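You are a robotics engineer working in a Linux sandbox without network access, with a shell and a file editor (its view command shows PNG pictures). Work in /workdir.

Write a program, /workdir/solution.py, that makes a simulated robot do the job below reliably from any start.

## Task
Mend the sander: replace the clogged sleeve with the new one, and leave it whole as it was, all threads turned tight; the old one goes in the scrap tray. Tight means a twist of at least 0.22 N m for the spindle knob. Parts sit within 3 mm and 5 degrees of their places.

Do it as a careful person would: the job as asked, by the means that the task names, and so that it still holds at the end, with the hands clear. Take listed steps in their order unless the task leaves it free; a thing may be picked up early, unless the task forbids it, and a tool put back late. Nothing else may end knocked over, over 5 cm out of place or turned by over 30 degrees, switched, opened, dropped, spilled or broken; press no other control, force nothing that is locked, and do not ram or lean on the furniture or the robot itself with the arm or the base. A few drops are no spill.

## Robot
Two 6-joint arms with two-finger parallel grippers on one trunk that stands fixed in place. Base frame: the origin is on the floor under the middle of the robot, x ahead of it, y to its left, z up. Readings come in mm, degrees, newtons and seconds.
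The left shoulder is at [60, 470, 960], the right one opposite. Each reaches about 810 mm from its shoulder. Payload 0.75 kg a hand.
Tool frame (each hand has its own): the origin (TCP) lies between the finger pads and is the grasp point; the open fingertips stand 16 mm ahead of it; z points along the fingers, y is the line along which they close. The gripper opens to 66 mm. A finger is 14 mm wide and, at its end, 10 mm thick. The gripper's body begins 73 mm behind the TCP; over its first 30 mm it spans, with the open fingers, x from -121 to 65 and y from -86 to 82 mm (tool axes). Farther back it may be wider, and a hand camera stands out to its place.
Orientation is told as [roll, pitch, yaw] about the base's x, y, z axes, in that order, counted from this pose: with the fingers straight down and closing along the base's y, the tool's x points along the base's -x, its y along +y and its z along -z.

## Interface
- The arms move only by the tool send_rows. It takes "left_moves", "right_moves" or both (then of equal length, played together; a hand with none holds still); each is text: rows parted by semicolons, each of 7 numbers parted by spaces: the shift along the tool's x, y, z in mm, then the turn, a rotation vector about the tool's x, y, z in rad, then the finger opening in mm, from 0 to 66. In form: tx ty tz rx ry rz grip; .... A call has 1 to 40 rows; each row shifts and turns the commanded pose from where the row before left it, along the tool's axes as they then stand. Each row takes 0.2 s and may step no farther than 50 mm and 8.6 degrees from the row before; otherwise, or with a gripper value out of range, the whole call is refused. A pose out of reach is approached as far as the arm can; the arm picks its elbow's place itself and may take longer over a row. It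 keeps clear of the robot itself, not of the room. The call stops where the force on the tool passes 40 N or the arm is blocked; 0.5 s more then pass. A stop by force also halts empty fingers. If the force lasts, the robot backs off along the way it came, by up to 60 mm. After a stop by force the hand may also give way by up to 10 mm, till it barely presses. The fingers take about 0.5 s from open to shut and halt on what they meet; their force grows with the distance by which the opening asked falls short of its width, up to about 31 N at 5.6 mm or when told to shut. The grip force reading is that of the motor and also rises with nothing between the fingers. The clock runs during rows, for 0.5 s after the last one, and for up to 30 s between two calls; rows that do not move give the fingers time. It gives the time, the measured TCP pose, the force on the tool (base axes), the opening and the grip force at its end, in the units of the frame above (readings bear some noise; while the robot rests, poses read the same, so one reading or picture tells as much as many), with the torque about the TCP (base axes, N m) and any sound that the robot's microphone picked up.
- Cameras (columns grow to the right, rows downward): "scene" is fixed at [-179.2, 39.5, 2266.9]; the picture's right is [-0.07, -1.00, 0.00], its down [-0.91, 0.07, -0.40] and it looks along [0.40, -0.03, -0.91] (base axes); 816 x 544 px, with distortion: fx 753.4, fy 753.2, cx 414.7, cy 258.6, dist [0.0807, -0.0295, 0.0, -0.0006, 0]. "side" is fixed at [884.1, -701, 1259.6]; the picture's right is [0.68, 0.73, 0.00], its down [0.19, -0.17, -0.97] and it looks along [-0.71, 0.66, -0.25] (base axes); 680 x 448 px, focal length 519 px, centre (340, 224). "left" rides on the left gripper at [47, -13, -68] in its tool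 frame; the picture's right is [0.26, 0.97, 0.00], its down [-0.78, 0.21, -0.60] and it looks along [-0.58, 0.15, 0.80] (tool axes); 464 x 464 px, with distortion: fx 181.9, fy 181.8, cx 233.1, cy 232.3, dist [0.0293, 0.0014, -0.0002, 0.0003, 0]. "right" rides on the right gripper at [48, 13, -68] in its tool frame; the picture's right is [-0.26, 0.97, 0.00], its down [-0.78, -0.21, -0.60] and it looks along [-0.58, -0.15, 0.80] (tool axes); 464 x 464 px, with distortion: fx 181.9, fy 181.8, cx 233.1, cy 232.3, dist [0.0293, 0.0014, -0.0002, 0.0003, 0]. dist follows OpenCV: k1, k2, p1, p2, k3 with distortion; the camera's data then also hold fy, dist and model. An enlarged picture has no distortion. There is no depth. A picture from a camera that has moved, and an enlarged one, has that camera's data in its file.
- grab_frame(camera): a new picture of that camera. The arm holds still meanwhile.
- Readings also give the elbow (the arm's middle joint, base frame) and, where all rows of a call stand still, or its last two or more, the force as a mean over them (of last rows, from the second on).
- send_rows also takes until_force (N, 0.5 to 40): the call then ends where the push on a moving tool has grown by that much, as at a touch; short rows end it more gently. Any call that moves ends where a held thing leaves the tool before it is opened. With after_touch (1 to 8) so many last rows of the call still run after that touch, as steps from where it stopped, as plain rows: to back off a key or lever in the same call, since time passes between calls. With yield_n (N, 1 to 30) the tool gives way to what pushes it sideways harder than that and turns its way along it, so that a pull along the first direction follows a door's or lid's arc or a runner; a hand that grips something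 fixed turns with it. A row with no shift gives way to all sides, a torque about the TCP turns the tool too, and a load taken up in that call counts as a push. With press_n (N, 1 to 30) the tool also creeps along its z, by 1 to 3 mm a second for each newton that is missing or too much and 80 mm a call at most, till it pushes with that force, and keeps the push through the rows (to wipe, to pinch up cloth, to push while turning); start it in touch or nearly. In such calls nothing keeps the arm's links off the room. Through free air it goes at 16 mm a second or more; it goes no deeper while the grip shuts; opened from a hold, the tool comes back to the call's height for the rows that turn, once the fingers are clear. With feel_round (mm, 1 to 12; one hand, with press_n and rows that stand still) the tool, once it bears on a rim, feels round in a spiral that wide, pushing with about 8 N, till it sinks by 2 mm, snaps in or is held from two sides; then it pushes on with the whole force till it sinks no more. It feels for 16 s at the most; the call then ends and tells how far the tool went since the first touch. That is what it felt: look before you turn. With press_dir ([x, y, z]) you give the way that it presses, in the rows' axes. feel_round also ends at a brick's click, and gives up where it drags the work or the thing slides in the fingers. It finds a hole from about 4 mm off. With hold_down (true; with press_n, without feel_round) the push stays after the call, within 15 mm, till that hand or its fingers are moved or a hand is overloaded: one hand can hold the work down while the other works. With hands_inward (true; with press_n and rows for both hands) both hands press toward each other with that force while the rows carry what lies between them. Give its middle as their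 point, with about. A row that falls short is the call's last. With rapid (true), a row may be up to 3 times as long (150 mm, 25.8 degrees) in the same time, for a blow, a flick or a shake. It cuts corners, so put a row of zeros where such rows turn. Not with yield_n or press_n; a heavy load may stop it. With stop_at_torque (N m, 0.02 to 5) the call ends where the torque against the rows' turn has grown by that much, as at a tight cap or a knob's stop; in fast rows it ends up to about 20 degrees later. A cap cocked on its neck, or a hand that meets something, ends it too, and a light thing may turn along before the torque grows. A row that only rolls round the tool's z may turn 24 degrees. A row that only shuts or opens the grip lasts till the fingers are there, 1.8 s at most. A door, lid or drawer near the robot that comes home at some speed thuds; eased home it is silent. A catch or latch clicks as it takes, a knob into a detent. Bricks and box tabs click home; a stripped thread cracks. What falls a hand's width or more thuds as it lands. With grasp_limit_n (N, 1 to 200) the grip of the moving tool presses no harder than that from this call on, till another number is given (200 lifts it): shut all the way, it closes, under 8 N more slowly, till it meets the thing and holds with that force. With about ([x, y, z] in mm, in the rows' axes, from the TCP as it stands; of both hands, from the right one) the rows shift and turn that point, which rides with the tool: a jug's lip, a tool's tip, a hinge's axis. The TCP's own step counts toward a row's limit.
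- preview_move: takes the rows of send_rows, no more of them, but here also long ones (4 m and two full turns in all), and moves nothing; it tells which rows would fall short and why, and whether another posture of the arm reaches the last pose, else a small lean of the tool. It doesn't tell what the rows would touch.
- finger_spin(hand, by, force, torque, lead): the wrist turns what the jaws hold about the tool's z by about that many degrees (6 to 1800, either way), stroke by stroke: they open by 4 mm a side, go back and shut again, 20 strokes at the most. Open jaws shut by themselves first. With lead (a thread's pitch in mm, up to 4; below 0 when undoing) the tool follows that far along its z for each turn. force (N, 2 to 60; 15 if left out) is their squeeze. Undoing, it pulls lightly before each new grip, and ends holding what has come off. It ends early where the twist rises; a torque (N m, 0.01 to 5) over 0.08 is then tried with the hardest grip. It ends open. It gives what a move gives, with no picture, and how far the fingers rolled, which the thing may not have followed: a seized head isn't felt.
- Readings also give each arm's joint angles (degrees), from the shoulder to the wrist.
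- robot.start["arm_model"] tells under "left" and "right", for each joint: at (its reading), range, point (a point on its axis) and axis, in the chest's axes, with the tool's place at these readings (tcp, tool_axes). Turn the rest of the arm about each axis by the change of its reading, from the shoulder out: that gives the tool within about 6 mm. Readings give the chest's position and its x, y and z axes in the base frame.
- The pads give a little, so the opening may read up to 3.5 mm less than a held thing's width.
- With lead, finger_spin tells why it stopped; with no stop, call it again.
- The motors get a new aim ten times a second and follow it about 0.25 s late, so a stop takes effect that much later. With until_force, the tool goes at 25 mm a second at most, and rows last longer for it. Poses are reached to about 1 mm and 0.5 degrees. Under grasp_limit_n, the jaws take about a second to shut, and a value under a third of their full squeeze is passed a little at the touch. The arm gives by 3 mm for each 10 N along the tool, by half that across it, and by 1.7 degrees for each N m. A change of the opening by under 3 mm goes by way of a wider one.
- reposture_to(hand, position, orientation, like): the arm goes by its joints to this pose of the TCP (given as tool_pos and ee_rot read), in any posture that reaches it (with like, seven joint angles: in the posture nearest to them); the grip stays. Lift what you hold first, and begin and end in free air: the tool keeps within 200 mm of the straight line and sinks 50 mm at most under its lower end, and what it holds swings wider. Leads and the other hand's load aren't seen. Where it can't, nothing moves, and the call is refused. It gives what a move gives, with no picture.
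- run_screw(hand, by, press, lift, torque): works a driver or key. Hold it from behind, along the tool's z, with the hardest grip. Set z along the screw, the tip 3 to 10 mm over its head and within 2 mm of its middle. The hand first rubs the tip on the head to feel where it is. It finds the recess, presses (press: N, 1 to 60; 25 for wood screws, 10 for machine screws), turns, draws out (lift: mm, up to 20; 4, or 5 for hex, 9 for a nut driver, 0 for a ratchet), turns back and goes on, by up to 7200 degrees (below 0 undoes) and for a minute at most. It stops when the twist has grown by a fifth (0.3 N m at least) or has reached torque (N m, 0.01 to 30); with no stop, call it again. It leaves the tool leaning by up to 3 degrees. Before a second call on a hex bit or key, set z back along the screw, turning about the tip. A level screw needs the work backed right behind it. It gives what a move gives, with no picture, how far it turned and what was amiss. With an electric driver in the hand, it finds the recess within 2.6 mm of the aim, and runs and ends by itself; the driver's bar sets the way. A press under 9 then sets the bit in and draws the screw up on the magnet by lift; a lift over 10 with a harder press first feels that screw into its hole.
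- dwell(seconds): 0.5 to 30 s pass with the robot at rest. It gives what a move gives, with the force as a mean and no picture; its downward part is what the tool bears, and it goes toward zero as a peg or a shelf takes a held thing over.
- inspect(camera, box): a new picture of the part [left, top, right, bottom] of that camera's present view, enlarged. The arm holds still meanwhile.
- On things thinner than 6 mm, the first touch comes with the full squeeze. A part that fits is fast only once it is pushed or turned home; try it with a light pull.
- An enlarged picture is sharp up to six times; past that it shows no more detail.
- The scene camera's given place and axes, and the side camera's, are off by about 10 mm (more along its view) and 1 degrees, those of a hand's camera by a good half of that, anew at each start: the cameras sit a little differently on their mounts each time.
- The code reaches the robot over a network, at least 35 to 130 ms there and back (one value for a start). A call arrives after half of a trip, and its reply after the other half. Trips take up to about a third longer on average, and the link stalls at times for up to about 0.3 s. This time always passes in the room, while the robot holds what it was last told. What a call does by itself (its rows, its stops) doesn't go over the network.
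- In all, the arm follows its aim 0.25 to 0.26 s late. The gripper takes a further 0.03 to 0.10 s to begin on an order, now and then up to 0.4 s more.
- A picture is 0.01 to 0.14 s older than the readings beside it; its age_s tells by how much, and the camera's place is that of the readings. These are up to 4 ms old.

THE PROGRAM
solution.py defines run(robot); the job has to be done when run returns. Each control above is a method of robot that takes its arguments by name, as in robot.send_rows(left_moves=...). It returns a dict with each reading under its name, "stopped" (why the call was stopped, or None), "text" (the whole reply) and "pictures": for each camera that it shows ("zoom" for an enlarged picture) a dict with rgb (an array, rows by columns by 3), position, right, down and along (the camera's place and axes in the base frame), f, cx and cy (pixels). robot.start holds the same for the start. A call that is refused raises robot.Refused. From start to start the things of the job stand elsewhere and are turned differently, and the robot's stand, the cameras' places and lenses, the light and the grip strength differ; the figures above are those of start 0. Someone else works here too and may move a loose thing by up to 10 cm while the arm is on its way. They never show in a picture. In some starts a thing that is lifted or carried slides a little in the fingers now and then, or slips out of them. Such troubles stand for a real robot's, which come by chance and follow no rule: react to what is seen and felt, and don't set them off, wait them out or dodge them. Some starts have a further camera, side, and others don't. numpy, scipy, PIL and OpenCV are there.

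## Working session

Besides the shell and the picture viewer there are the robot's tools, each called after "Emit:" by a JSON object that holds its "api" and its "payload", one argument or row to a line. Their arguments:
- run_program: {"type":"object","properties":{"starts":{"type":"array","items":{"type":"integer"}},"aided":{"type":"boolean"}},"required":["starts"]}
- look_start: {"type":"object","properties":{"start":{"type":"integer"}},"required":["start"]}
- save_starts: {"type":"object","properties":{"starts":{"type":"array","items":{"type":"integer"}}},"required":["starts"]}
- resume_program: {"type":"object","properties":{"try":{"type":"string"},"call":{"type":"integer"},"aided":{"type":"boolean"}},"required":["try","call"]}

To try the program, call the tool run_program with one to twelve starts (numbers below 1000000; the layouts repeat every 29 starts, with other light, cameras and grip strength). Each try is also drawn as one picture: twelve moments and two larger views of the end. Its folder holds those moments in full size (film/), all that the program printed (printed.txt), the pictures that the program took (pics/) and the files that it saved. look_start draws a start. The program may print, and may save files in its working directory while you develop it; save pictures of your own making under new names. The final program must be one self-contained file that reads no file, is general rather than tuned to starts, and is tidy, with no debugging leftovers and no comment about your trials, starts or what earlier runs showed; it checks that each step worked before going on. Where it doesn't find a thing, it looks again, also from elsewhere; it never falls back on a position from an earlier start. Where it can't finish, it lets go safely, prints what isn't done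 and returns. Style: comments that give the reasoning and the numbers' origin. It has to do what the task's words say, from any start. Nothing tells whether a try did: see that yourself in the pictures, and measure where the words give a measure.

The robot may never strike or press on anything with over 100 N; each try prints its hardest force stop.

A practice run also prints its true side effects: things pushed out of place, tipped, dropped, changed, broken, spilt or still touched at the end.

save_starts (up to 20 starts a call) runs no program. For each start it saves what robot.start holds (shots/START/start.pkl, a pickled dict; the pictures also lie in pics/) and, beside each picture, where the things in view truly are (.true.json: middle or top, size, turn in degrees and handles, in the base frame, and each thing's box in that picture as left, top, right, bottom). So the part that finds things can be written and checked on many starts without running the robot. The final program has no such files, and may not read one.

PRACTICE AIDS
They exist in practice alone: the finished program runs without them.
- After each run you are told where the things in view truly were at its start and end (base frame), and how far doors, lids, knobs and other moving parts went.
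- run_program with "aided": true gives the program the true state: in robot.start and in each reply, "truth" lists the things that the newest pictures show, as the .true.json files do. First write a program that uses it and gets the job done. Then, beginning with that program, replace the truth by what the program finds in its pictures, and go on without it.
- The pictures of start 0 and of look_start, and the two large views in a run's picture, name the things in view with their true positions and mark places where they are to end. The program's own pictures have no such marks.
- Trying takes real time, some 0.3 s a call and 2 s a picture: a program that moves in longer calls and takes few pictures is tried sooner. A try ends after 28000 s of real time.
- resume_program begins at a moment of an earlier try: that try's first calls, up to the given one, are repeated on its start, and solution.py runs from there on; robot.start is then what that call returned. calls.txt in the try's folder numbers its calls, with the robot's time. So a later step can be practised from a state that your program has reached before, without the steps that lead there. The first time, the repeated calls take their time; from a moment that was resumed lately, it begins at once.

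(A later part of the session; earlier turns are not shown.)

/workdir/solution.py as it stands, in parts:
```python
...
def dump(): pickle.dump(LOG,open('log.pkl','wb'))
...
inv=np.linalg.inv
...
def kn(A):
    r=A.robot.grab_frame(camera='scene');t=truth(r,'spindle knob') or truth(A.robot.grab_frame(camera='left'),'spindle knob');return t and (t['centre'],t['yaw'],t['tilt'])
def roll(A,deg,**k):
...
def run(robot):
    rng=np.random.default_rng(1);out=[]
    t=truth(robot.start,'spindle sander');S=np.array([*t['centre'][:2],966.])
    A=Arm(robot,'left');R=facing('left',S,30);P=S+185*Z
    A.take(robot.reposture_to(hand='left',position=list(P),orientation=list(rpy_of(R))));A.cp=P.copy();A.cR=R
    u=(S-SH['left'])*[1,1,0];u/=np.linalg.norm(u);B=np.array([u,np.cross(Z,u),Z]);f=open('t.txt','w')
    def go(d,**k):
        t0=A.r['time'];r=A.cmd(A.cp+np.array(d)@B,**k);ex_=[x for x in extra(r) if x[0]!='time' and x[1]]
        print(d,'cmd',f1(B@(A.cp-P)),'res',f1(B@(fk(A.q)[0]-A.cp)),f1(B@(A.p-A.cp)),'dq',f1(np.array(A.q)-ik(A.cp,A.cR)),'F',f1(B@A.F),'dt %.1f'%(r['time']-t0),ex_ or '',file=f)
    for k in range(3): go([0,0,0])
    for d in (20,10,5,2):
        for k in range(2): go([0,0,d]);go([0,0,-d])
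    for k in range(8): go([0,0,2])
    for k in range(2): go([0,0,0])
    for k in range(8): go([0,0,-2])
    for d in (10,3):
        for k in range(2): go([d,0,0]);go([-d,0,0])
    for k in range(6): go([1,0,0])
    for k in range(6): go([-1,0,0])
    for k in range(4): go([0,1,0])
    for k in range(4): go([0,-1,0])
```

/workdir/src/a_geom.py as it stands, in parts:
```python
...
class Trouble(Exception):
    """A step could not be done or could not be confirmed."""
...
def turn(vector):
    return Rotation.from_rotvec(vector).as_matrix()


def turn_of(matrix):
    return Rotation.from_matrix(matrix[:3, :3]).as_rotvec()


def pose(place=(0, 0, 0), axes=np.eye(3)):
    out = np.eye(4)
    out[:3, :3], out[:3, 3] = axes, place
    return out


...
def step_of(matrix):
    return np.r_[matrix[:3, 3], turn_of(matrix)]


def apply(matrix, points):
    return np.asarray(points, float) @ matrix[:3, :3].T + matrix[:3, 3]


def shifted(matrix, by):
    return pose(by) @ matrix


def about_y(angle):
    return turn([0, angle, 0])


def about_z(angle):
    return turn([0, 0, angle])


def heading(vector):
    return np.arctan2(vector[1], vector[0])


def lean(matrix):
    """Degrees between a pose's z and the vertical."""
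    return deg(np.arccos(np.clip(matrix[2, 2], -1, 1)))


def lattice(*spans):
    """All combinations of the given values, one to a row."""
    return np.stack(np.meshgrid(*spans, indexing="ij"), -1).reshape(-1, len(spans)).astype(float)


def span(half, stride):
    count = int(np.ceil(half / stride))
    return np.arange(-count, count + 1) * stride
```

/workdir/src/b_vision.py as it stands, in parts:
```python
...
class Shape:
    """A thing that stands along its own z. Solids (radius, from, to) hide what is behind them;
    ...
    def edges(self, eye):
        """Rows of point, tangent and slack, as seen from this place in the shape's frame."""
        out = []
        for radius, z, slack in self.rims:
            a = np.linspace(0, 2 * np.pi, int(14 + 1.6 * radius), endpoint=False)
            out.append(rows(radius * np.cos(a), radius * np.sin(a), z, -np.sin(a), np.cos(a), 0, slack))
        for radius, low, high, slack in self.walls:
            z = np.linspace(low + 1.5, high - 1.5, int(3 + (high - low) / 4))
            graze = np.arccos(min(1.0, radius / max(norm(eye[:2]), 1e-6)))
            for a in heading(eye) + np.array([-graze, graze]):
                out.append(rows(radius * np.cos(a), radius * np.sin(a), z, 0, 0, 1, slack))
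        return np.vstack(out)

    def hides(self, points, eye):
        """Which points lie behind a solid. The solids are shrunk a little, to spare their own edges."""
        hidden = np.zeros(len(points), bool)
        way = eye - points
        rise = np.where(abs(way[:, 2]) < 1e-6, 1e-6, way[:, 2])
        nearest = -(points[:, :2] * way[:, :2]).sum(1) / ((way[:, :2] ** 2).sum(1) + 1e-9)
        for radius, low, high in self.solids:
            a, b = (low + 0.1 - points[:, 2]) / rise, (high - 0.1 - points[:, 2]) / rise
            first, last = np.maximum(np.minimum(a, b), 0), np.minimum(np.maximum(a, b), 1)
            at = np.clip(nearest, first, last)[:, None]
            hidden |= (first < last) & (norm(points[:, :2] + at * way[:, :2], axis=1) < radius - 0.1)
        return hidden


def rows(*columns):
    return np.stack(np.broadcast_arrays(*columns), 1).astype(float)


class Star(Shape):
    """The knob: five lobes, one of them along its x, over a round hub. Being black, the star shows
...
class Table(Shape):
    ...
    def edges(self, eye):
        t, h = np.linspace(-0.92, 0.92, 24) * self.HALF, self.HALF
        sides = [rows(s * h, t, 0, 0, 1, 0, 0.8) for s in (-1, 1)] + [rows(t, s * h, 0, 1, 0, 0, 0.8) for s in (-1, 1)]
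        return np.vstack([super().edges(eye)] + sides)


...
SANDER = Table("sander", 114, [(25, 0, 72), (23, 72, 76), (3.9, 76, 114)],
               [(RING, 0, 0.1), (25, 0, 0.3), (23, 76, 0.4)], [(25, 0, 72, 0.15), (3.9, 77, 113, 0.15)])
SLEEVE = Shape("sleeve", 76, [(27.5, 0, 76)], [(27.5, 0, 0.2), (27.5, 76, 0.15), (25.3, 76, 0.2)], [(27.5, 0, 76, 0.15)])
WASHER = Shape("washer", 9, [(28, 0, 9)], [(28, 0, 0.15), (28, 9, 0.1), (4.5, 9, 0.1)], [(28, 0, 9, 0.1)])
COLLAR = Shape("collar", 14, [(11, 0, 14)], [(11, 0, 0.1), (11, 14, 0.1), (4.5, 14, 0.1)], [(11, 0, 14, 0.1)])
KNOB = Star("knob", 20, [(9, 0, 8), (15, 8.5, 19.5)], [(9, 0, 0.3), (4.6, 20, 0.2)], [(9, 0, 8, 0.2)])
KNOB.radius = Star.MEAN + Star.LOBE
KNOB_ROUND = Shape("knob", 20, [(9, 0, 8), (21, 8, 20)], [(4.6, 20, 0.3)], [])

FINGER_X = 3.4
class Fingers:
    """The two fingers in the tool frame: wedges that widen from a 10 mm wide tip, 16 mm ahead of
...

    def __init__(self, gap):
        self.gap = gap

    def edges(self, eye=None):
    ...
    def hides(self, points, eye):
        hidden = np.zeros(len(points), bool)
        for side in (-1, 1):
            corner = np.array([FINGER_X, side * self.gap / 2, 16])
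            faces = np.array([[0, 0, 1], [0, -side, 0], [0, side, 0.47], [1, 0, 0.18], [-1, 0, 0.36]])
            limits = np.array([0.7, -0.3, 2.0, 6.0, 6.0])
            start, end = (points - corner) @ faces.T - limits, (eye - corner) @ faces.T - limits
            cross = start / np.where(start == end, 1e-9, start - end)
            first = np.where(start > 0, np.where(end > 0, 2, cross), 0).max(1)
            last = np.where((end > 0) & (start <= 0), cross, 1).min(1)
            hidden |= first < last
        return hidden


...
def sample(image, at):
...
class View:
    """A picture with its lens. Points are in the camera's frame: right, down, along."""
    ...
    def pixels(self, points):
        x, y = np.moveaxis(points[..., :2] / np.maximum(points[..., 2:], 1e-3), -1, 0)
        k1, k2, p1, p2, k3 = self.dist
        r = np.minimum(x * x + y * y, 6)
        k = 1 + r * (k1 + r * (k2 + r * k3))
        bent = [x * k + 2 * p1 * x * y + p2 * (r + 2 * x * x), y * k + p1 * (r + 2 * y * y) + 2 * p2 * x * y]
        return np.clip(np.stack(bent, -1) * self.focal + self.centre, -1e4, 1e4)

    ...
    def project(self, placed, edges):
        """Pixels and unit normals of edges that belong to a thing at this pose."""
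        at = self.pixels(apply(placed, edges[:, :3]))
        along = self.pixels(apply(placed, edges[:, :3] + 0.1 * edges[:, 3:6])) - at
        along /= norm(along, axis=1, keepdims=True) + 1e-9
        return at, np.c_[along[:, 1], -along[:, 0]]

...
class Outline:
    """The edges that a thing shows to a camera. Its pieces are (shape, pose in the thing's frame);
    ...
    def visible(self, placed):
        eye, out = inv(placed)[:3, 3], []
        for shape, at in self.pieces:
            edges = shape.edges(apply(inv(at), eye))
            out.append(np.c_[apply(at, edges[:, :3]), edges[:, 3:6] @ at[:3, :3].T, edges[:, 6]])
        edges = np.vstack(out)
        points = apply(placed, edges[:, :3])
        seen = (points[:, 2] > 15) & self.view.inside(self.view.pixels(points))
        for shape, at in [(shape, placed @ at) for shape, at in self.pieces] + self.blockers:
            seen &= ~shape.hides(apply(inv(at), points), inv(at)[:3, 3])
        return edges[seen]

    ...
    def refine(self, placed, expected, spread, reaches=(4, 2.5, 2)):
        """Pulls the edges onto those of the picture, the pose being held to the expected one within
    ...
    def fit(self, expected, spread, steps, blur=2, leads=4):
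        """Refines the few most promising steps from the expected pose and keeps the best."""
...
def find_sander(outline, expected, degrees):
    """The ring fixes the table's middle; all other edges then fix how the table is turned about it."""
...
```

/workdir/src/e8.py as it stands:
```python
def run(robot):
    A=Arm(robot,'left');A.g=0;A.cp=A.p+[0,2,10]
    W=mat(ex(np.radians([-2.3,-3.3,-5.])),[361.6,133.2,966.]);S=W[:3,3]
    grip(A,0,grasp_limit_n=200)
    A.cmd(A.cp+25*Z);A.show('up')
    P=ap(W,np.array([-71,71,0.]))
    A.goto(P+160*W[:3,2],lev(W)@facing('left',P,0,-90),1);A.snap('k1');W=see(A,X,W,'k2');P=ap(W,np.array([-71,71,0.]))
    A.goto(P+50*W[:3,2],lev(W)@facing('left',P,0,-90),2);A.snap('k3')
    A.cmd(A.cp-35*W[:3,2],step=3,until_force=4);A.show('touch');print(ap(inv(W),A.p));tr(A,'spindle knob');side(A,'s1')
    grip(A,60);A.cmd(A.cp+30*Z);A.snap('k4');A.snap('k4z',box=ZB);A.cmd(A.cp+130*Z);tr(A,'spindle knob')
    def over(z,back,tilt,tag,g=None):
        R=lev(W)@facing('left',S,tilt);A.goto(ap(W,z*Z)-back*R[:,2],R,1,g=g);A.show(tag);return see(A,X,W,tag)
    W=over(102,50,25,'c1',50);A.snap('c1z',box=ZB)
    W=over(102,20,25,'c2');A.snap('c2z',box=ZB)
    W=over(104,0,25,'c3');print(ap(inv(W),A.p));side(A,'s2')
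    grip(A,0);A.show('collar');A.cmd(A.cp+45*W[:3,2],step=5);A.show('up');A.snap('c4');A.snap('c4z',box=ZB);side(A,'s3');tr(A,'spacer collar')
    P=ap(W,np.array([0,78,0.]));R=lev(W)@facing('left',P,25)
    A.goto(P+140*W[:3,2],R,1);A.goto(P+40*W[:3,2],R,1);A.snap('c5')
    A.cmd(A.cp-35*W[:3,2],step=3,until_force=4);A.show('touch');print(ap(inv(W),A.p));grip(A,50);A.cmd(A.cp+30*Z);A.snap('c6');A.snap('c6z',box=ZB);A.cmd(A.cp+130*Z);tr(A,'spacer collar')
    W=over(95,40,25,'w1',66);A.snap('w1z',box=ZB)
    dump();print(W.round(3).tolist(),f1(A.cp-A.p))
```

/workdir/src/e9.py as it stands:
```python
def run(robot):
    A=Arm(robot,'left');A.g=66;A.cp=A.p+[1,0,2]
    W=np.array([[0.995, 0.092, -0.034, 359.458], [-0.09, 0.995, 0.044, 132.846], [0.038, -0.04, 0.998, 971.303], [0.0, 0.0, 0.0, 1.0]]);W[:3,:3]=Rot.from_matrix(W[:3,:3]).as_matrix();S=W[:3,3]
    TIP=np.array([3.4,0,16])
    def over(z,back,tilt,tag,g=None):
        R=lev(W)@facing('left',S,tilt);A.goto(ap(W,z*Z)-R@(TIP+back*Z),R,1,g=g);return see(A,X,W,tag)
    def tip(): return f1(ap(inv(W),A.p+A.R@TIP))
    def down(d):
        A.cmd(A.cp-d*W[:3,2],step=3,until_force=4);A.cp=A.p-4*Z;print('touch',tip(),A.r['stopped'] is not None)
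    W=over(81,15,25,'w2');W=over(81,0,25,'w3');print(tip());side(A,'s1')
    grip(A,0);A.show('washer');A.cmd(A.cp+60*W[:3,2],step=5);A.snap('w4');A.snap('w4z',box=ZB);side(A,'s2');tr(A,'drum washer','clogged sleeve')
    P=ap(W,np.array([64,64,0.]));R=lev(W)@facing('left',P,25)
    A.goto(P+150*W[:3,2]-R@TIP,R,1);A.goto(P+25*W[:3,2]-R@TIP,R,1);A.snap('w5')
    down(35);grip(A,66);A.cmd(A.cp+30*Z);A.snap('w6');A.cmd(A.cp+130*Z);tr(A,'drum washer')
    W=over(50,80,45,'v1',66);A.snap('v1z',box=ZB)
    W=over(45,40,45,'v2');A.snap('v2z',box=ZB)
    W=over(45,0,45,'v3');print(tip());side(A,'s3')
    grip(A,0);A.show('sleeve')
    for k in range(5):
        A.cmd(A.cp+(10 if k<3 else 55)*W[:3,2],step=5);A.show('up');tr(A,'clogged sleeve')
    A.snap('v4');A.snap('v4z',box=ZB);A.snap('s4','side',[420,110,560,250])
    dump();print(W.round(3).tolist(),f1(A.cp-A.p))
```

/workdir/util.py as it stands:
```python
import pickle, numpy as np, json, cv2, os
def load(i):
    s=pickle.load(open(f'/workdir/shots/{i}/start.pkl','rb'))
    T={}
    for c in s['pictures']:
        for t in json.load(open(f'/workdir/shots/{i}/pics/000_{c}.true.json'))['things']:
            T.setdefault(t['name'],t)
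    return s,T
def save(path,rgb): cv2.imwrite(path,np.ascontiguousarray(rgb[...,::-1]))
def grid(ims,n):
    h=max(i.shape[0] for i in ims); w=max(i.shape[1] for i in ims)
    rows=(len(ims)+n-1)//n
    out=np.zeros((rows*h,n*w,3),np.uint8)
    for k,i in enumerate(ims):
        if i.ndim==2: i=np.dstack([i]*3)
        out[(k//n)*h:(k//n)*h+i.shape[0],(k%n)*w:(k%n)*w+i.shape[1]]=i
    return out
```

View /workdir/v/f.png

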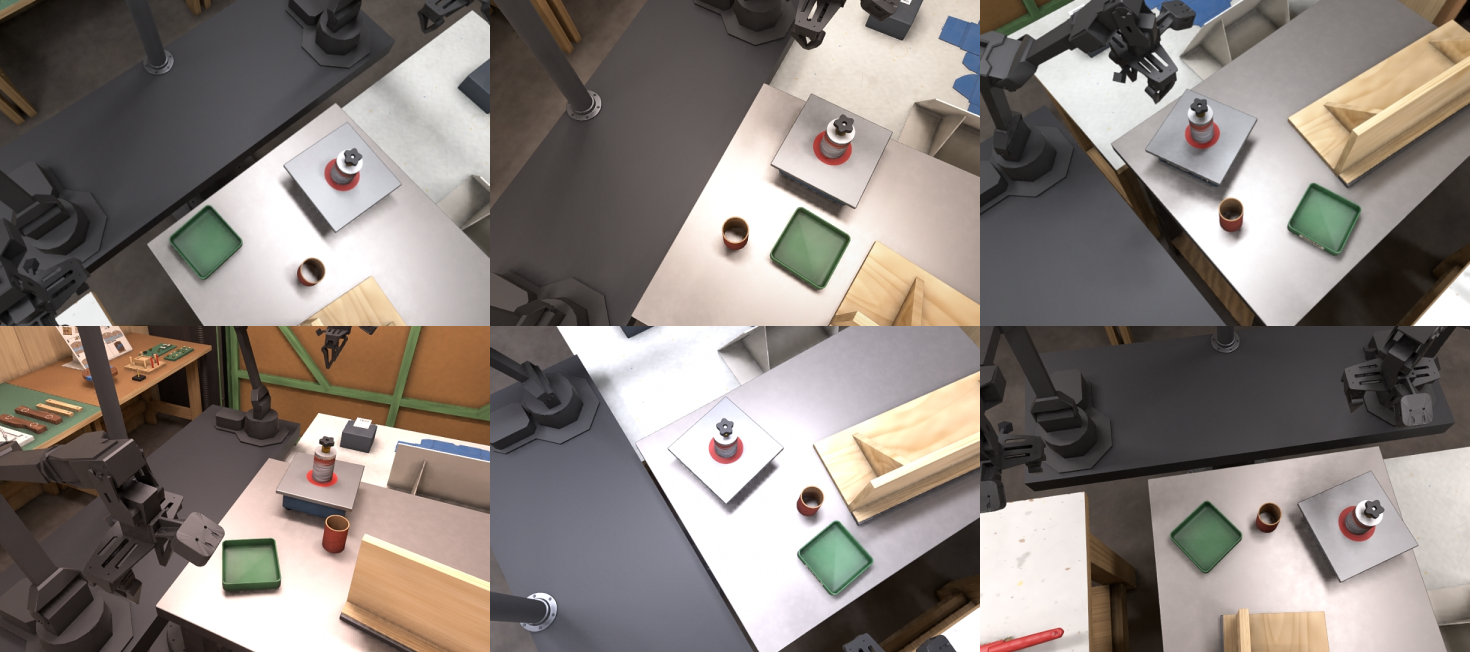

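```bash
cd /workdir && python - <<'E'
from util import *
for i in (17,21): print([ (k,v.get('centre',v.get('top'))) for k,v in load(i)[1].items()])
import re
p='/workdir/src/b_vision.py';s=open(p).read()
s=s.replace('''        return np.vstack(out)

    def hides(self, points, eye):
        """Which points lie behind a solid. The solids are shrunk a little, to spare their own edges."""
''','''        return self.unhidden(np.vstack(out), eye)

    def unhidden(self, edges, eye):
        return edges[~self.hides(edges[:, :3], eye)]

    def hides(self, points, eye, margin=-0.1):
        """Which points lie behind a solid. A margin below zero spares the edges on its own surface."""
''')
s=s.replace("(low + 0.1 - points[:, 2]) / rise, (high - 0.1 - points[:, 2]) / rise","(low - margin - points[:, 2]) / rise, (high + margin - points[:, 2]) / rise")
s=s.replace("axis=1) < radius - 0.1)","axis=1) < radius + margin)")
s=s.replace('''        return np.vstack([super().edges(eye)] + sides)''','''        return np.vstack([super().edges(eye), self.unhidden(np.vstack(sides), eye)])''')
s=s.replace('''KNOB = Star("knob", 20, [(9, 0, 8), (15, 8.5, 19.5)], [(9, 0, 0.3), (4.6, 20, 0.2)], [(9, 0, 8, 0.2)])
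KNOB.radius = Star.MEAN + Star.LOBE
KNOB_ROUND = Shape("knob", 20, [(9, 0, 8), (21, 8, 20)], [(4.6, 20, 0.3)], [])
''','''KNOB = Star("knob", 20, [(9, 0, 8), (20.2, 8, 20)], [(9, 0, 0.3), (4.6, 20, 0.2)], [(9, 0, 8, 0.2)])
''')
s=s.replace('''    def hides(self, points, eye):
        hidden = np.zeros(len(points), bool)
        for side''','''    def hides(self, points, eye, margin):
        hidden = np.zeros(len(points), bool)
        for side''')
s=s.replace("limits = np.array([0.7, -0.3, 2.0, 6.0, 6.0])","limits = np.array([margin, -0.3, 1.1 + margin, 5.2 + margin, 5.2 + margin])")
s=s.replace('''        for shape, at in self.pieces:
            edges = shape.edges(apply(inv(at), eye))
            out.append(np.c_[apply(at, edges[:, :3]), edges[:, 3:6] @ at[:3, :3].T, edges[:, 6]])
''','''        for shape, at in self.pieces:
            edges = shape.edges(apply(inv(at), eye))
            edges = np.c_[apply(at, edges[:, :3]), edges[:, 3:6] @ at[:3, :3].T, edges[:, 6]]
            for other, there in self.pieces:
                if other is not shape:
                    edges = edges[~other.hides(apply(inv(there), edges[:, :3]), apply(inv(there), eye))]
            out.append(edges)
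''')
s=s.replace('''        for shape, at in [(shape, placed @ at) for shape, at in self.pieces] + self.blockers:
            seen &= ~shape.hides(apply(inv(at), points), inv(at)[:3, 3])''','''        for shape, at in self.blockers:
            seen &= ~shape.hides(apply(inv(at), points), inv(at)[:3, 3], 0.8)''')
s=s.replace('''    def __init__(self, gap):
        self.gap = gap
''','''    radius = 40

    def __init__(self, gap):
        self.gap = gap
''')
s+='''

def find_fingers(view, gap, mount):
    """Where the camera truly sits on the hand, from the dark fingers' outline. Gives that pose and
    the share of the outline that was met."""
    outline, expected = Outline(view, [(Fingers(gap), pose())]), inv(mount)
    edges = outline.visible(expected)
    _, normals = view.project(expected, edges)
    shifts = lattice(*[span(16, 2)] * 3)
    at = view.pixels(apply(expected, edges[:, :3] + shifts[:, None]))
    aside, grey = normals * view.focal[0] / 70, view.tone.mean(2)
    contrast = np.clip(sample(grey, at + aside) - sample(grey, at - aside), -50, 50).mean(1)
    placed = expected @ pose(shifts[contrast.argmax()])
    placed, share, _ = outline.refine(placed, expected, np.r_[20, 20, 20, rad([0.3] * 3)], (6, 4, 2.5, 2))
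    return inv(placed), share
'''
open(p,'w').write(s)
E
cat > src/c_arm.py <<'E'


# ---------------------------------------------------------------- arms

UPPER_ARM, FOREARM, HAND = np.array([59.55, 0, 300]), 300, 199.7
DOWN = np.diag([-1.0, 1.0, -1.0])
TIP = np.array([FINGER_X, 0, 16])
WIDE = 66


def forward(joints):
    """The tool's pose, from the shoulder."""
    axes = about_z(joints[0]) @ about_y(joints[1])
    place = axes @ UPPER_ARM
    axes = axes @ about_y(joints[2])
    place = place + FOREARM * axes[:, 2]
    axes = axes @ about_z(joints[3]) @ about_y(joints[4]) @ about_z(joints[5])
    return pose(place + HAND * axes[:, 2], axes)


def inverse(tool):
    """The joints for a tool pose, with the elbow up and the wrist bent down."""
    wrist, upper = tool[:3, 3] - HAND * tool[:3, 2], norm(UPPER_ARM)
    kink = np.arctan2(UPPER_ARM[0], UPPER_ARM[2])
    bend = np.arccos(np.clip((wrist @ wrist - upper ** 2 - FOREARM ** 2) / (2 * upper * FOREARM), -1, 1))
    rise = np.arctan2(norm(wrist[:2]), wrist[2]) - np.arctan2(FOREARM * np.sin(bend), upper + FOREARM * np.cos(bend))
    m = (about_z(heading(wrist)) @ about_y(rise + bend)).T @ tool[:3, :3]
    return np.array([heading(wrist), rise - kink, bend + kink,
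                     np.arctan2(m[1, 2], m[0, 2]), np.arccos(np.clip(m[2, 2], -1, 1)), np.arctan2(m[2, 1], -m[2, 0])])


def hand_pose(tip, towards, tilt):
    """The tool with its fingertips at this place, leaning forward from the vertical by tilt degrees."""
    axes = about_z(towards) @ about_y(-rad(tilt)) @ DOWN
    return pose(np.asarray(tip, float) - axes @ TIP, axes)


class Arm:
    """One arm with its camera. All poses that it takes and gives are in the sander's frame."""

    def __init__(self, robot, hand, sander):
        self.robot, self.hand = robot, hand
        self.side = 1 if hand == "left" else -1
        self.base = pose([60, 470 * self.side, 960])
        self.sander = sander
        self.zero, self.patch, self.sightings = np.zeros(6), np.zeros(6), []
        self.opening, self.held, self.grasp = WIDE, None, None
        self.read(robot.start)
        self.aim, self.home = self.joints.copy(), self.joints.copy()
        self.lens = View(robot.start["pictures"][hand])
        s = self.side
        self.mount = pose([47.55 + FINGER_X / 2, -12.55 * s, -68.5], Rotation.from_matrix(
            [[0.2559 * s, -0.7758, -0.5768], [0.9667, 0.2053 * s, 0.1527 * s], [0, -0.5967, 0.8025]]).as_matrix())

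    def read(self, reply):
        a, s = rad(reply[self.hand + "_joint angles"]), -self.side
        self.joints = np.array([s * a[0], a[1], a[3], s * a[4], a[5], s * a[6]])
        self.gap = reply[self.hand + "_finger_gap"]
        self.force = np.array(reply[self.hand + "_wrist_force"])
        self.twist = float(np.array(reply[self.hand + "_ft_torque"]) @ forward(self.joints)[:3, 2])
        self.stopped = reply.get("stopped")

    # ------------------------------------------------------------ where the hand truly is

    def tool_at(self, joints):
        tool = inv(self.sander) @ self.base @ forward(joints + self.zero)
        return pose(tool[:3, 3] + self.patch[:3], turn(self.patch[3:]) @ tool[:3, :3])

    def joints_for(self, goal):
        tool = pose(goal[:3, 3] - self.patch[:3], turn(-self.patch[3:]) @ goal[:3, :3])
        return inverse(inv(self.base) @ self.sander @ tool) - self.zero

    @property
    def tool(self):
        return self.tool_at(self.joints)

    @property
    def camera(self):
        return self.tool @ self.mount

    def towards(self, place):
        """The heading from the shoulder to a place."""
        return heading(np.asarray(place) - (inv(self.sander) @ self.base)[:3, 3])

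    def sighted(self, tool):
        """Takes in where the camera has found the tool to be."""
        self.sightings = [s for s in self.sightings if abs(s[0] - self.joints).max() > rad(4)] + [(self.joints, tool)]
        start = np.r_[self.sander[:3, 3], turn_of(self.sander)[2], self.zero]

        def unpack(x):
            self.sander, self.zero, self.patch = pose(x[:3], about_z(x[3])), x[4:], np.zeros(6)

        def error(joints, seen):
            told = self.tool_at(joints)
            return np.r_[seen[:3, 3] - told[:3, 3], turn_of(seen @ inv(told))]

        def misses(x):
            unpack(x)
            scale = np.r_[1, 1, 1, rad([0.4] * 3)]
            return np.concatenate([error(*s) / scale for s in self.sightings] + [self.zero / rad([1, 2, 2, 3, 3, 2])])

        unpack(least_squares(misses, start, loss="soft_l1", f_scale=2, x_scale=[1] * 3 + [0.003] * 7, max_nfev=6).x)
        self.patch = error(self.joints, tool)

    def look(self, points=None):
        """A picture, enlarged as far as it can be and still hold these points."""
        if points is None:
            return View(self.robot.grab_frame(camera=self.hand)["pictures"][self.hand])
        at = np.clip(self.lens.pixels(apply(inv(self.camera), points)), 0, self.lens.size)
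        low, high = at.min(0), at.max(0)
        side = int(np.clip((high - low).max() + 24, 110, self.lens.size.min()))
        corner = np.clip((low + high - side) / 2, 0, self.lens.size - side).astype(int).tolist()
        box = corner + [corner[0] + side, corner[1] + side]
        return View(self.robot.inspect(camera=self.hand, box=box)["pictures"]["zoom"])

    # ------------------------------------------------------------ moving

    def send(self, steps, **options):
        for k in range(0, len(steps), 40):
            text = ";".join("%.3f %.3f %.3f %.5f %.5f %.5f %.1f" % (*x, self.opening) for x in steps[k:k + 40])
            self.read(self.robot.send_rows(**{self.hand + "_moves": text}, **options))
            if self.stopped:
                break

    def follow(self, path, **options):
        """Leads the joints along a path, keeping the lag that they now have behind their aim."""
        lag = self.aim - self.joints
        aims = [forward(joints) for joints in [self.aim] + [joints + lag for joints in path]]
        self.send([step_of(inv(a) @ b) for a, b in zip(aims, aims[1:])], **options)
        self.aim = (self.joints if self.stopped else path[-1]) + lag
        if self.stopped and not options:
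            raise Trouble("the %s arm was stopped (%s)" % (self.hand, self.stopped))

    def move(self, goal, pace=25, **options):
        """Along a straight line, easing in and out; pace is the mean length of a row."""
        start = self.tool
        shift, spin = goal[:3, 3] - start[:3, 3], turn_of(inv(start) @ goal)
        count = int(np.ceil(max(norm(shift) / pace, deg(norm(spin)) / 5, 1e-3)))
        shares = (1 - np.cos(np.pi * np.arange(1, count + 1) / count)) / 2
        self.follow([self.joints_for(pose(start[:3, 3] + k * shift, start[:3, :3] @ turn(k * spin))) for k in shares], **options)

    def miss(self, goal, point=TIP):
        """How far a point of the hand is from its goal: across, in height, and the turn in degrees."""
        off = apply(self.tool, point) - apply(goal, point)
        return np.array([norm(off[:2]), abs(off[2]), deg(norm(turn_of(inv(goal) @ self.tool)))])

    def settle(self, goal, within=(3, 4, 2), point=TIP, tries=8):
        """The joints stick and sag, so each move is followed by others that make up what is missing."""
        for _ in range(tries):
            if (self.miss(goal, point) < within).all():
                return True
            self.move(goal)
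        return (self.miss(goal, point) < within).all()

    def grip(self, opening):
        self.opening = min(opening, WIDE)
        self.send([np.zeros(6)])

    def roll(self, degrees, stride=23.5, **options):
        """Turns the last joint alone, clockwise as the hand sees it. Gives the degrees turned."""
        count, before = int(np.ceil(abs(degrees) / stride)), self.joints[5]
        self.send([np.r_[0, 0, 0, 0, 0, rad(degrees) / count]] * count, **options)
        self.aim[5] = self.joints[5]
        return deg(self.joints[5] - before)
E
cat > src/d_job.py <<'E'


# ---------------------------------------------------------------- the job

STUD_TOP, DRUM_TOP, BENCH = 114, 76, -78
SEAT = {SLEEVE: 0, WASHER: 77, COLLAR: 86, KNOB: 100}
TIP_HEIGHT = {SLEEVE: 46, WASHER: 3, COLLAR: 3.5, KNOB: 6}
SPOT = {SLEEVE: (-64, -64), WASHER: (-62, 62), COLLAR: (-72, 0), KNOB: (15, 72)}
TILT, DIAGONAL = 22, rad(-45)
CLEAR = STUD_TOP + 14


class Part:
    def __init__(self, name, shape, at, mounted=False):
        self.name, self.shape, self.pose, self.mounted = name, shape, at, mounted

    @property
    def place(self):
        return self.pose[:3, 3]

    def corners(self, margin=4):
        r = self.shape.radius + margin
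        a = np.arange(8) * np.pi / 4
        return apply(self.pose, np.vstack([rows(r * np.cos(a), r * np.sin(a), z) for z in (-margin, self.shape.height + margin)]))


def upright(place, yaw=0.0):
    return pose(place, about_z(yaw))


def yaw_of(matrix):
    return heading(matrix[:3, 0])


class Job:
    def __init__(self, robot, sander, new, tray):
        self.robot = robot
        self.left, self.right = Arm(robot, "left", sander), Arm(robot, "right", sander)
        self.old, self.washer, self.collar, self.knob = [
            Part(name, shape, pose([0, 0, SEAT[shape]]), True)
            for name, shape in (("clogged sleeve", SLEEVE), ("washer", WASHER), ("collar", COLLAR), ("knob", KNOB))]
        self.new = Part("new sleeve", SLEEVE, pose(apply(inv(sander), new)))
        self.tray = apply(inv(sander), tray)
        self.parts = [self.old, self.washer, self.collar, self.knob, self.new]

    # ------------------------------------------------------------ looking

    def blockers(self, arm, spared):
        """All that may stand in the camera's way, in its frame."""
        if arm.held:
            arm.held.pose = arm.tool @ arm.grasp
        things = [(part.shape, part.pose) for part in self.parts if part not in spared]
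        things += [(Fingers(arm.gap), arm.tool)] + ([] if SANDER in spared else [(SANDER, pose())])
        return [(shape, inv(arm.camera) @ at) for shape, at in things]

    def sight(self, arm, view, doubt=None):
        """Finds the hand's true pose from the sander. Doubt is how many degrees it may be off."""
        stack = [part for part in self.parts if part.mounted and part is not self.knob]
        pieces = [(SANDER, pose())] + [(part.shape, pose([0, 0, SEAT[part.shape]])) for part in stack]
        outline, expected = Outline(view, pieces, self.blockers(arm, stack + [SANDER])), inv(arm.camera)
        share = count = 0
        if doubt is None:
            placed, share, count = outline.fit(expected, np.r_[4, 4, 4, rad([1] * 3)], lattice(*[span(6, 1.5)] * 3, [0], [0], [0]), leads=2)
        if share < 0.65 or count < 40:
            placed, share, count = find_sander(outline, expected, doubt or 5)
        if share < 0.6 or count < 40:
            return False
        arm.sighted(inv(arm.mount @ placed))
        return True

    def spot(self, arm, view, part, doubt=6):
        """Finds a part that stands within doubt mm of where it is thought to be."""
        outline = Outline(view, [(part.shape, pose())], self.blockers(arm, [part]))
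        yaws = rad(span(36, 8)) if part.shape is KNOB else [0]
        steps = lattice(span(doubt, 1.5), span(doubt, 1.5), span(3, 3), [0], [0], yaws)
        spread = np.r_[doubt, doubt, 2, rad([1.5, 1.5, 40])]
        placed, share, count = outline.fit(inv(arm.camera) @ upright(part.place, yaw_of(part.pose)), spread, steps)
        if share < 0.6 or count < 20:
            return False
        part.pose = arm.camera @ placed
        return True

    def check_grasp(self, arm, view):
        """Finds how the held part now lies in the fingers."""
        part = arm.held
        outline, expected = Outline(view, [(part.shape, pose())], self.blockers(arm, [part])), inv(arm.mount) @ arm.grasp
        yaws = rad(span(12, 6)) if part.shape is KNOB else [0]
        for far, tilt in ((3, 0), (7.5, 8)):
            steps = lattice(*[span(far, 1.5)] * 3, rad(span(tilt, 8)), rad(span(tilt, 8)), yaws)
            placed, share, count = outline.fit(expected, np.r_[far, far, far, rad([2 + tilt, 2 + tilt, 10])], steps, blur=3)
            if share > 0.65 and count >= 20:
                arm.grasp = arm.mount @ placed
                part.pose = arm.tool @ arm.grasp
                return True
        return False

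    def watch(self, arm, part, doubt=6):
        """Looks at the sander and then, closer, at a part."""
        sighted = self.sight(arm, arm.look())
        if part is arm.held:
            part.pose = arm.tool @ arm.grasp
            return self.check_grasp(arm, arm.look(part.corners())) and sighted
        return self.spot(arm, arm.look(part.corners(doubt)), part, doubt) and sighted

    def take_bearings(self, arm, back, height, tilt):
        """Brings a hand near the sander for the first time, and lets it learn where it is."""
        towards = arm.towards([0, 0, 0])
        arm.settle(hand_pose(about_z(towards) @ [-back, 0, height], towards, tilt), (8, 8, 3))
        view = arm.look()
        mount, share = find_fingers(view, arm.gap, arm.mount)
        if share < 0.6:
            raise Trouble("the %s camera does not show its fingers" % arm.hand)
        arm.mount = mount
        if not self.sight(arm, view, 12):
            raise Trouble("the %s camera does not find the sander" % arm.hand)

    # ------------------------------------------------------------ picking and placing

    def facing(self, arm, place):
        return arm.towards(place) if norm(place[:2]) < 20 else DIAGONAL

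    def travel(self, arm, goal):
        """Goes to a pose over the stud's top."""
        lowest = [apply(arm.grasp, [0, 0, 0])] if arm.held else [TIP]
        ends = [shifted(end, UP * max(0, CLEAR - apply(end, lowest)[0, 2])) for end in (arm.tool, goal)]
        if norm(apply(goal, lowest)[0, :2] - apply(arm.tool, lowest)[0, :2]) > 15:
            for end in ends:
                arm.settle(end, (6, 6, 4))
        arm.settle(goal)

    def grip_pose(self, arm, part, towards, tilt):
        if part.shape is KNOB:
            towards += (yaw_of(part.pose) + np.pi / 2 - towards + rad(18)) % rad(36) - rad(18)
        return hand_pose(apply(part.pose, [0, 0, TIP_HEIGHT[part.shape]]), towards, tilt)

    def pick(self, arm, part, towards=None, tilt=TILT):
        towards = self.facing(arm, part.place) if towards is None else towards
        above = part.shape.height - TIP_HEIGHT[part.shape]
        self.travel(arm, shifted(self.grip_pose(arm, part, towards, tilt), UP * (above + 22)))
        arm.grip(2 * part.shape.radius + 18)
        if not self.watch(arm, part, 9):
            raise Trouble("the %s is not to be seen" % part.name)
        arm.settle(shifted(self.grip_pose(arm, part, towards, tilt), UP * (above + 4)), (1.5, 3, 1.5))
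        self.watch(arm, part, 3)
        goal = self.grip_pose(arm, part, towards, tilt)
        arm.settle(shifted(goal, UP * 4), (1.5, 2.5, 1.5))
        arm.settle(goal, (1.2, 1.3, 1.5))
        arm.grip(0)
        if not -5 < arm.gap - 2 * part.shape.radius < 1:
            raise Trouble("the fingers did not close on the %s" % part.name)
        arm.held, arm.grasp = part, inv(arm.tool) @ part.pose
        if not part.mounted:
            arm.grasp[1, 3] = 0
        mounted, part.mounted = part.mounted, False
        self.rise(arm, (CLEAR - part.place[2]) if mounted else 20)
        if not self.watch(arm, part):
            raise Trouble("the %s is not in the hand" % part.name)

    def rise(self, arm, by):
        """Straight up, in stretches short enough to make up for the joints' drift."""
        start = arm.tool
        for _ in range(int(by / 15) + 6):
            done = arm.tool[2, 3] - start[2, 3]
            if done > by - 4:
                return
            arm.move(shifted(start, UP * min(by, done + (10 if done < 8 else 22))), pace=8)
        raise Trouble("the %s arm cannot lift" % arm.hand)

    def carry_pose(self, arm, place, towards):
        """The tool's pose that stands the held part upright at a place, the hand heading as told."""
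        goal = pose(place) @ inv(arm.grasp)
        swing = towards + np.pi / 2 - heading(goal[:3, 1])
        return upright(place, swing) @ inv(arm.grasp)

    def sink(self, arm, place, towards, stride=3.0, push=14):
        """Lowers the held part towards a place till it is there or has borne `push` mm of lag."""
        lag = 0
        while lag < push:
            before = (arm.tool @ arm.grasp)[2, 3]
            if before < place[2] + 0.5:
                break
            arm.move(self.carry_pose(arm, [place[0], place[1], before - stride], towards))
            lag = max(0, lag + stride - (before - (arm.tool @ arm.grasp)[2, 3]))
        return (arm.tool @ arm.grasp)[2, 3]

    def release(self, arm):
        part = arm.held
        part.pose = arm.tool @ arm.grasp
        arm.grip(2 * part.shape.radius + 16)
        arm.held = arm.grasp = None
        self.rise(arm, part.shape.height - TIP_HEIGHT[part.shape] + 20)

    def put_down(self, arm, place, towards=DIAGONAL):
        part, place = arm.held, np.array(place, float)
        self.travel(arm, self.carry_pose(arm, place + 16 * UP, towards))
        self.watch(arm, part)
        arm.settle(self.carry_pose(arm, place + 7 * UP, towards), (2, 3, 1.5))
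        height = self.sink(arm, place - 6 * UP, towards, push=8)
        if abs(height - place[2]) > 5:
            raise Trouble("the %s found no footing" % part.name)
        self.release(arm)
        if not self.watch(arm, part):
            raise Trouble("the %s does not stand where it was put" % part.name)

    def park(self, part):
        self.pick(self.left, part)
        self.put_down(self.left, [*SPOT[part.shape], 0])

    def thread_on(self, arm):
        """Lowers the held part over the stud or the drum, down to its seat."""
        part, towards = arm.held, arm.towards([0, 0, 0])
        entry = DRUM_TOP if part.shape is SLEEVE else STUD_TOP
        seat = SEAT[part.shape] + (7 if part.shape is KNOB else 0)
        self.travel(arm, self.carry_pose(arm, CLEAR * UP, towards))
        for attempt in range(5):
            for height, within in ((entry + 12, (1.5, 3, 1)), (entry + 5, (0.6, 2, 1))):
                self.watch(arm, part)
                arm.settle(self.carry_pose(arm, height * UP, towards), within, arm.grasp[:3, 3])
            self.watch(arm, part)
            height = self.sink(arm, (entry - 5) * UP, towards, 2.5)
            if height < entry - 3:
                break
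            self.watch(arm, part)
            self.rise(arm, 12)
        else:
            raise Trouble("the %s does not go on" % part.name)
        height = self.sink(arm, (seat - 6) * UP, towards, 8 if part.shape is SLEEVE else 4, 40 if part.shape is SLEEVE else 12)
        self.watch(arm, part)
        self.release(arm)
        part.pose = upright([0, 0, seat], yaw_of(part.pose))
        self.watch(arm, part, 3)
        part.mounted = True

    # ------------------------------------------------------------ the knob

    def knob_pose(self, arm, roll):
        """The tool over the knob, as upright as the arm reaches, with the TCP in the star's middle."""
        place = np.array([0, 0, self.knob.place[2] + 12])
        for tilt in np.arange(0, 15, 0.5):
            axes = about_z(arm.towards(place)) @ about_y(-rad(tilt)) @ DOWN
            if arm.joints_for(pose(place, axes))[2] > rad(30):
                break
        return pose(place, axes @ about_z(rad(roll)))

    def phase(self, arm, roll):
        """The roll near this one at which a lobe points straight at a finger."""
        return roll + (deg(arm.towards([0, 0, 0]) - yaw_of(self.knob.pose)) + 90 - roll + 18) % 36 - 18

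    def reach_for_knob(self):
        arm, knob = self.left, self.knob
        towards = arm.towards([0, 0, 0])
        self.travel(arm, hand_pose([0, 0, knob.place[2] + 42], towards, 15))
        arm.grip(56)
        if not self.watch(arm, knob, 3):
            raise Trouble("the knob is not to be seen")
        arm.settle(hand_pose([0, 0, knob.place[2] + 18], towards, 10), (2, 3, 2))
        self.watch(arm, knob, 3)
        arm.settle(self.knob_pose(arm, 0), (1.5, 3, 1.5))
        self.watch(arm, knob, 3)

    def regrip(self, roll):
        """Rolls the open hand back, centres it anew and closes it on the knob."""
        arm = self.left
        roll = self.phase(arm, roll)
        now = deg(turn_of(inv(self.knob_pose(arm, 0)) @ arm.tool)[2])
        arm.roll(roll - now)
        arm.settle(self.knob_pose(arm, roll), (1.5, 3, 2), np.zeros(3), 4)
        arm.grip(0)
        if not 33 < arm.gap < 41:
            raise Trouble("the fingers did not close on the knob")

    def stroke(self, degrees, **options):
        turned = self.left.roll(degrees, **options)
        self.knob.pose = upright(self.knob.place, yaw_of(self.knob.pose) - rad(turned))
        return turned

    def unscrew(self):
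        arm, knob = self.left, self.knob
        self.reach_for_knob()
        for _ in range(11):
            self.regrip(144)
            self.stroke(-288)
            arm.grip(54)
            self.watch(arm, knob, 3)
        self.leave_knob()

    def leave_knob(self):
        arm = self.left
        arm.roll(-deg(arm.joints[5]))
        arm.settle(hand_pose([0, 0, self.knob.place[2] + 30], arm.towards([0, 0, 0]), 15))

    def tighten(self):
        arm, knob = self.left, self.knob
        self.reach_for_knob()
        for _ in range(14):
            self.regrip(-144)
            self.stroke(288, stride=12, stop_at_torque=0.35)
            stopped = arm.stopped
            arm.grip(54)
            self.watch(arm, knob, 3)
            if stopped:
                break
        self.leave_knob()
E
cat > src/z_dev.py <<'E'


# ================================================================ development hooks
import pickle, time as _time, sys as _sys, traceback as _tb, base64 as _b64
np.set_printoptions(suppress=True, linewidth=200, precision=2)
_F = open("trace.txt", "w"); _FITS = []; _ST = dict(calls=0, time=0, truth={}, depth=0)
def T(*a): print("%5.1f #%d" % (_ST["time"], _ST["calls"]), "  " * _ST["depth"], *a, file=_F, flush=True)
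def f1(v, n=1): return "[" + ",".join("%.*f" % (n, x) for x in np.ravel(v)) + "]"
class Spy:
    def __init__(s, r):
        s.r = r; s.start = r.start; s.Refused = r.Refused; s.note(r.start)
    def note(s, got):
        _ST["time"] = got.get("time", _ST["time"])
        for t in got.get("truth") or []: _ST["truth"][t["name"]] = t
    def __getattr__(s, n):
        def call(**k):
            got = getattr(s.r, n)(**k); _ST["calls"] += 1; s.note(got)
            if got.get("stopped"): T("STOP", got["stopped"][:150])
            return got
        return call
_vi = View.__init__
def _v(s, pic): _vi(s, pic); s.pic = pic
View.__init__ = _v
def _rec(name):
    f = getattr(Outline, name)
    def g(s, *a, **k):
        out = f(s, *a, **k)
        _FITS.append(dict(call=_ST["calls"], pic=s.view.pic, pieces=[(getattr(h, "name", None) or h.gap, p) for h, p in s.pieces], blockers=[(getattr(h, "name", None) or h.gap, p) for h, p in s.blockers], expected=a[0], out=out))
        d = step_of(inv(a[0]) @ out[0]); _ST["fit"] = "%.2f/%d d%s%s" % (out[1], out[2], f1(d[:3]), f1(deg(d[3:])))
        return out
    setattr(Outline, name, g)
_rec("fit")
def _tr(name):
    t = _ST["truth"].get({"washer": "drum washer", "collar": "spacer collar", "knob": "spindle knob"}.get(name, name)); s = _ST["truth"].get("spindle sander")
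    if not t or not s: return ""
    W = pose([*s["centre"][:2], 966], about_z(rad(s["yaw"] + 90))); p = apply(inv(W), t["centre"]); p[2] = (t["foot_top_z"][0] - 966) if t["tilt"] < 2 else p[2] - t["size"][2] / 2
    return "TRUE%s y%d t%s" % (f1(p, 0), (t["yaw"] - s["yaw"] - 90) % 72, t["tilt"])
def _pp(p): return "%s %s y%d l%.1f %s" % (p.name, f1(p.place), deg(yaw_of(p.pose)) % 72, lean(p.pose), _tr(p.name))
def _as(a): return "tip%s gap %.1f F%s tw%.2f q%s" % (f1(apply(a.tool, TIP)), a.gap, f1(a.force, 0), a.twist, f1(deg(a.joints), 0))
def _wrap(cls, name, after=None, before=False):
    if not hasattr(cls, name): return
    f = getattr(cls, name)
    def g(s, *a, **k):
        if before: T(name.upper(), *[x.name for x in a if isinstance(x, Part)], *[x.hand for x in a if isinstance(x, Arm)])
        c0 = _ST["calls"]; _ST["depth"] += before; _ST["fit"] = ""
        try: out = f(s, *a, **k)
        finally: _ST["depth"] -= before
        if after: T(name, after(s, out, _ST["calls"] - c0, *a))
        return out
    setattr(cls, name, g)
_wrap(Job, "sight", lambda s, o, n, arm, *a: "%s %s patch%s" % (o, _ST["fit"], f1(arm.patch[:3])))
_wrap(Job, "spot", lambda s, o, n, arm, v, p, *a: "%s %s %s" % (o, _ST["fit"], _pp(p)))
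_wrap(Job, "check_grasp", lambda s, o, n, arm, *a: "%s %s %s" % (o, _ST["fit"], _pp(arm.held)))
_wrap(Arm, "settle", lambda s, o, n, g, w=0, p=TIP, *a: "%s n=%d %s %s" % (o, n, f1(s.miss(g, p)), _as(s)))
_wrap(Arm, "grip", lambda s, o, n, *a: _as(s))
_wrap(Job, "stroke", lambda s, o, n, *a: "%.0f %s" % (o, _as(s.left)))
_wrap(Job, "sink", lambda s, o, n, arm, *a: "n=%d at%s %s" % (n, f1((arm.tool @ arm.grasp)[:3, 3]), _as(arm)))
_wrap(Job, "rise", lambda s, o, n, arm, *a: "n=%d %s" % (n, _as(arm)))
_wrap(Job, "take_bearings", lambda s, o, n, arm, *a: "mount%s zero%s" % (f1(arm.mount[:3, 3]), f1(deg(arm.zero))))
for _n in "pick put_down thread_on unscrew tighten".split(): _wrap(Job, _n, None, True)
def _state(job):
    def enc(o):
        if isinstance(o, Part): return ("P", job.parts.index(o))
        return o
    return dict(parts=[{k: v for k, v in p.__dict__.items() if k != "shape"} for p in job.parts], job={k: v for k, v in job.__dict__.items() if isinstance(v, (np.ndarray, float, int, str))},
                arms=[{k: enc(v) for k, v in a.__dict__.items() if k not in ("robot", "lens")} | {"lens": {k: v for k, v in a.lens.__dict__.items() if k in ("size", "focal", "centre", "dist")}} for a in (job.left, job.right)])
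_CK = {}
def checkpoint(job, name):
    _CK[name] = (_ST["calls"], pickle.dumps(_state(job))); T("CHECKPOINT", name, "zero", f1(deg(job.left.zero)), f1(deg(job.right.zero)))
def restore(robot, blob):
    st = pickle.loads(_b64.b64decode(blob)); job = Job.__new__(Job); job.robot = robot; job.__dict__.update(st["job"]); job.parts = []
    for d, sh in zip(st["parts"], (SLEEVE, WASHER, COLLAR, KNOB, SLEEVE)):
        p = Part.__new__(Part); p.__dict__.update(d); p.shape = sh; job.parts.append(p)
    job.old, job.washer, job.collar, job.knob, job.new = job.parts; arms = []
    for d in st["arms"]:
        a = Arm.__new__(Arm); a.__dict__.update(d); a.robot = robot; a.lens = View.__new__(View); a.lens.__dict__.update(d["lens"])
        if a.held: a.held = job.parts[a.held[1]]
        arms.append(a)
    job.left, job.right = arms
    return job
def finish():
    for f in _FITS:
        if "rgb" in f["pic"] and "png" not in f["pic"]: f["pic"]["png"] = cv2.imencode(".png", f["pic"]["rgb"])[1]
    for f in _FITS: f["pic"].pop("rgb", None)
    pickle.dump(_FITS, open("fits.pkl", "wb")); pickle.dump(_CK, open("ck.pkl", "wb"))
RESUME = None
E
cat > src/m1.py <<'E'
def run(robot):
    robot=Spy(robot);tt=_ST['truth']
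    if RESUME: job=restore(robot,RESUME[2]);_ST['calls']=RESUME[1]
    else:
        s=tt['spindle sander'];job=Job(robot,pose([*s['centre'][:2],966],about_z(rad(s['yaw']+90))),np.array(tt['new sleeve']['centre'])-38*UP,tt['tray']['top'])
    L=job.left
    def back(p): job.pick(L,p);job.thread_on(L)
    steps=[('bear',lambda:job.take_bearings(L,60,190,15)),('unscrew',job.unscrew),('pk',lambda:job.park(job.knob)),('pc',lambda:job.park(job.collar)),('pw',lambda:job.park(job.washer)),('ps',lambda:job.park(job.old)),
      ('bs',lambda:back(job.old)),('bw',lambda:back(job.washer)),('bc',lambda:back(job.collar)),('bk',lambda:back(job.knob)),('tight',job.tighten)]
    go=not RESUME
    try:
        for n,f in steps:
            go=go or n==RESUME[0]
            if go: checkpoint(job,n);f()
        print('done')
    except Exception: print(_tb.format_exc()[-700:])
    finish()
E
cat > build.py <<'E'
import sys,pickle,base64,glob
# build.py main [run checkpoint]
src=''.join(open(f).read() for f in sorted(glob.glob('src/[a-e]_*.py')))
if sys.argv[1]!='final':
    src+=open('src/z_dev.py').read()
    if len(sys.argv)>2:
        run=glob.glob('runs/'+sys.argv[2]+'*')[0];c,b=pickle.load(open(run+'/ck.pkl','rb'))[sys.argv[3]];src+='RESUME=%r\n'%((sys.argv[3],c,base64.b64encode(b).decode()),);print('resume',run,'call',c)
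    src+=open(f'src/{sys.argv[1]}.py').read()
open('solution.py','w').write(src);compile(src,'s','exec')
E
python build.py m1
```

```text
[('spindle sander', [408.0, 123.0, 984.0]), ('new sleeve', [303.0, -135.0, 926.0]), ('drum washer', [408.0, 123.0, 1047.0]), ('spacer collar', [408.0, 123.0, 1059.0]), ('spindle knob', [408.0, 123.0, 1076.0]), ('clogged sleeve', [408.0, 123.0, 1004.0]), ('tray', [455.0, -84.0, 892.0]), ('hand brush', [540.0, -700.0, 939.0])]
[('spindle sander', [405.0, 175.0, 984.0]), ('new sleeve', [330.0, -15.0, 926.0]), ('drum washer', [405.0, 175.0, 1047.0]), ('spacer collar', [405.0, 175.0, 1059.0]), ('spindle knob', [405.0, 175.0, 1076.0]), ('clogged sleeve', [405.0, 175.0, 1004.0]), ('tray', [492.0, -155.0, 892.0]), ('hand brush', [590.0, -600.0, 939.0])]
```

Emit:
{"api": "run_program", "payload": {
  "starts": [0],
  "aided": true
}}

```text
start 0: the program ran to its end; ended at 308 s after 282 calls; force stops 0; side effects: none; picture: runs/016_start0/film.png
truly, at the start (base frame, mm): spindle sander middle [357.0, 145.0, 984.0], turned -98.0 degrees; new sleeve middle [510.0, -16.0, 926.0], turned -87.0 degrees; drum washer middle [357.0, 145.0, 1047.0], turned -98.0 degrees; spacer collar middle [357.0, 145.0, 1059.0], turned -98.0 degrees; spindle knob middle [357.0, 145.0, 1076.0], turned -98.0 degrees; clogged sleeve middle [357.0, 145.0, 1004.0], turned -98.0 degrees; tray top [445.0, -232.0, 892.0], turned -83.0 degrees; scrap tray middle [445.0, -232.0, 903.0], turned -83.0 degrees; hand brush middle [590.0, -650.0, 939.0], turned -85.0 degrees
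truly, at the end (base frame, mm): spindle sander middle [358.0, 145.0, 984.0], turned -98.0 degrees; new sleeve middle [510.0, -16.0, 926.0], turned -87.0 degrees; drum washer middle [305.0, 213.0, 970.0], turned -97.0 degrees; spacer collar middle [288.0, 154.0, 973.0], turned -101.0 degrees; spindle knob middle [380.0, 215.0, 976.0], turned -177.0 degrees; clogged sleeve middle [282.0, 93.0, 1004.0], turned -102.0 degrees; tray top [445.0, -232.0, 892.0], turned -83.0 degrees; scrap tray middle [445.0, -232.0, 903.0], turned -83.0 degrees; hand brush middle [590.0, -650.0, 939.0], turned -85.0 degrees
:job.park(job.washer)),('ps',lambda:job.park(job.old)),
                                                                                                                                                                                                      ~~~~~~~~^^^^^^^^^
  File "solution.py", line 768, in park
    self.put_down(self.left, [*SPOT[part.shape], 0])
    ~~~~~~~~~~~~~^^^^^^^^^^^^^^^^^^^^^^^^^^^^^^^^^^^
  File "solution.py", line 910, in g
    try: out = f(s, *a, **k)
               ~^^^^^^^^^^^^
  File "solution.py", line 764, in put_down
    raise Trouble("the %s does not stand where it was put" % part.name)
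<run_path>.Trouble: the clogged sleeve does not stand where it was put
```

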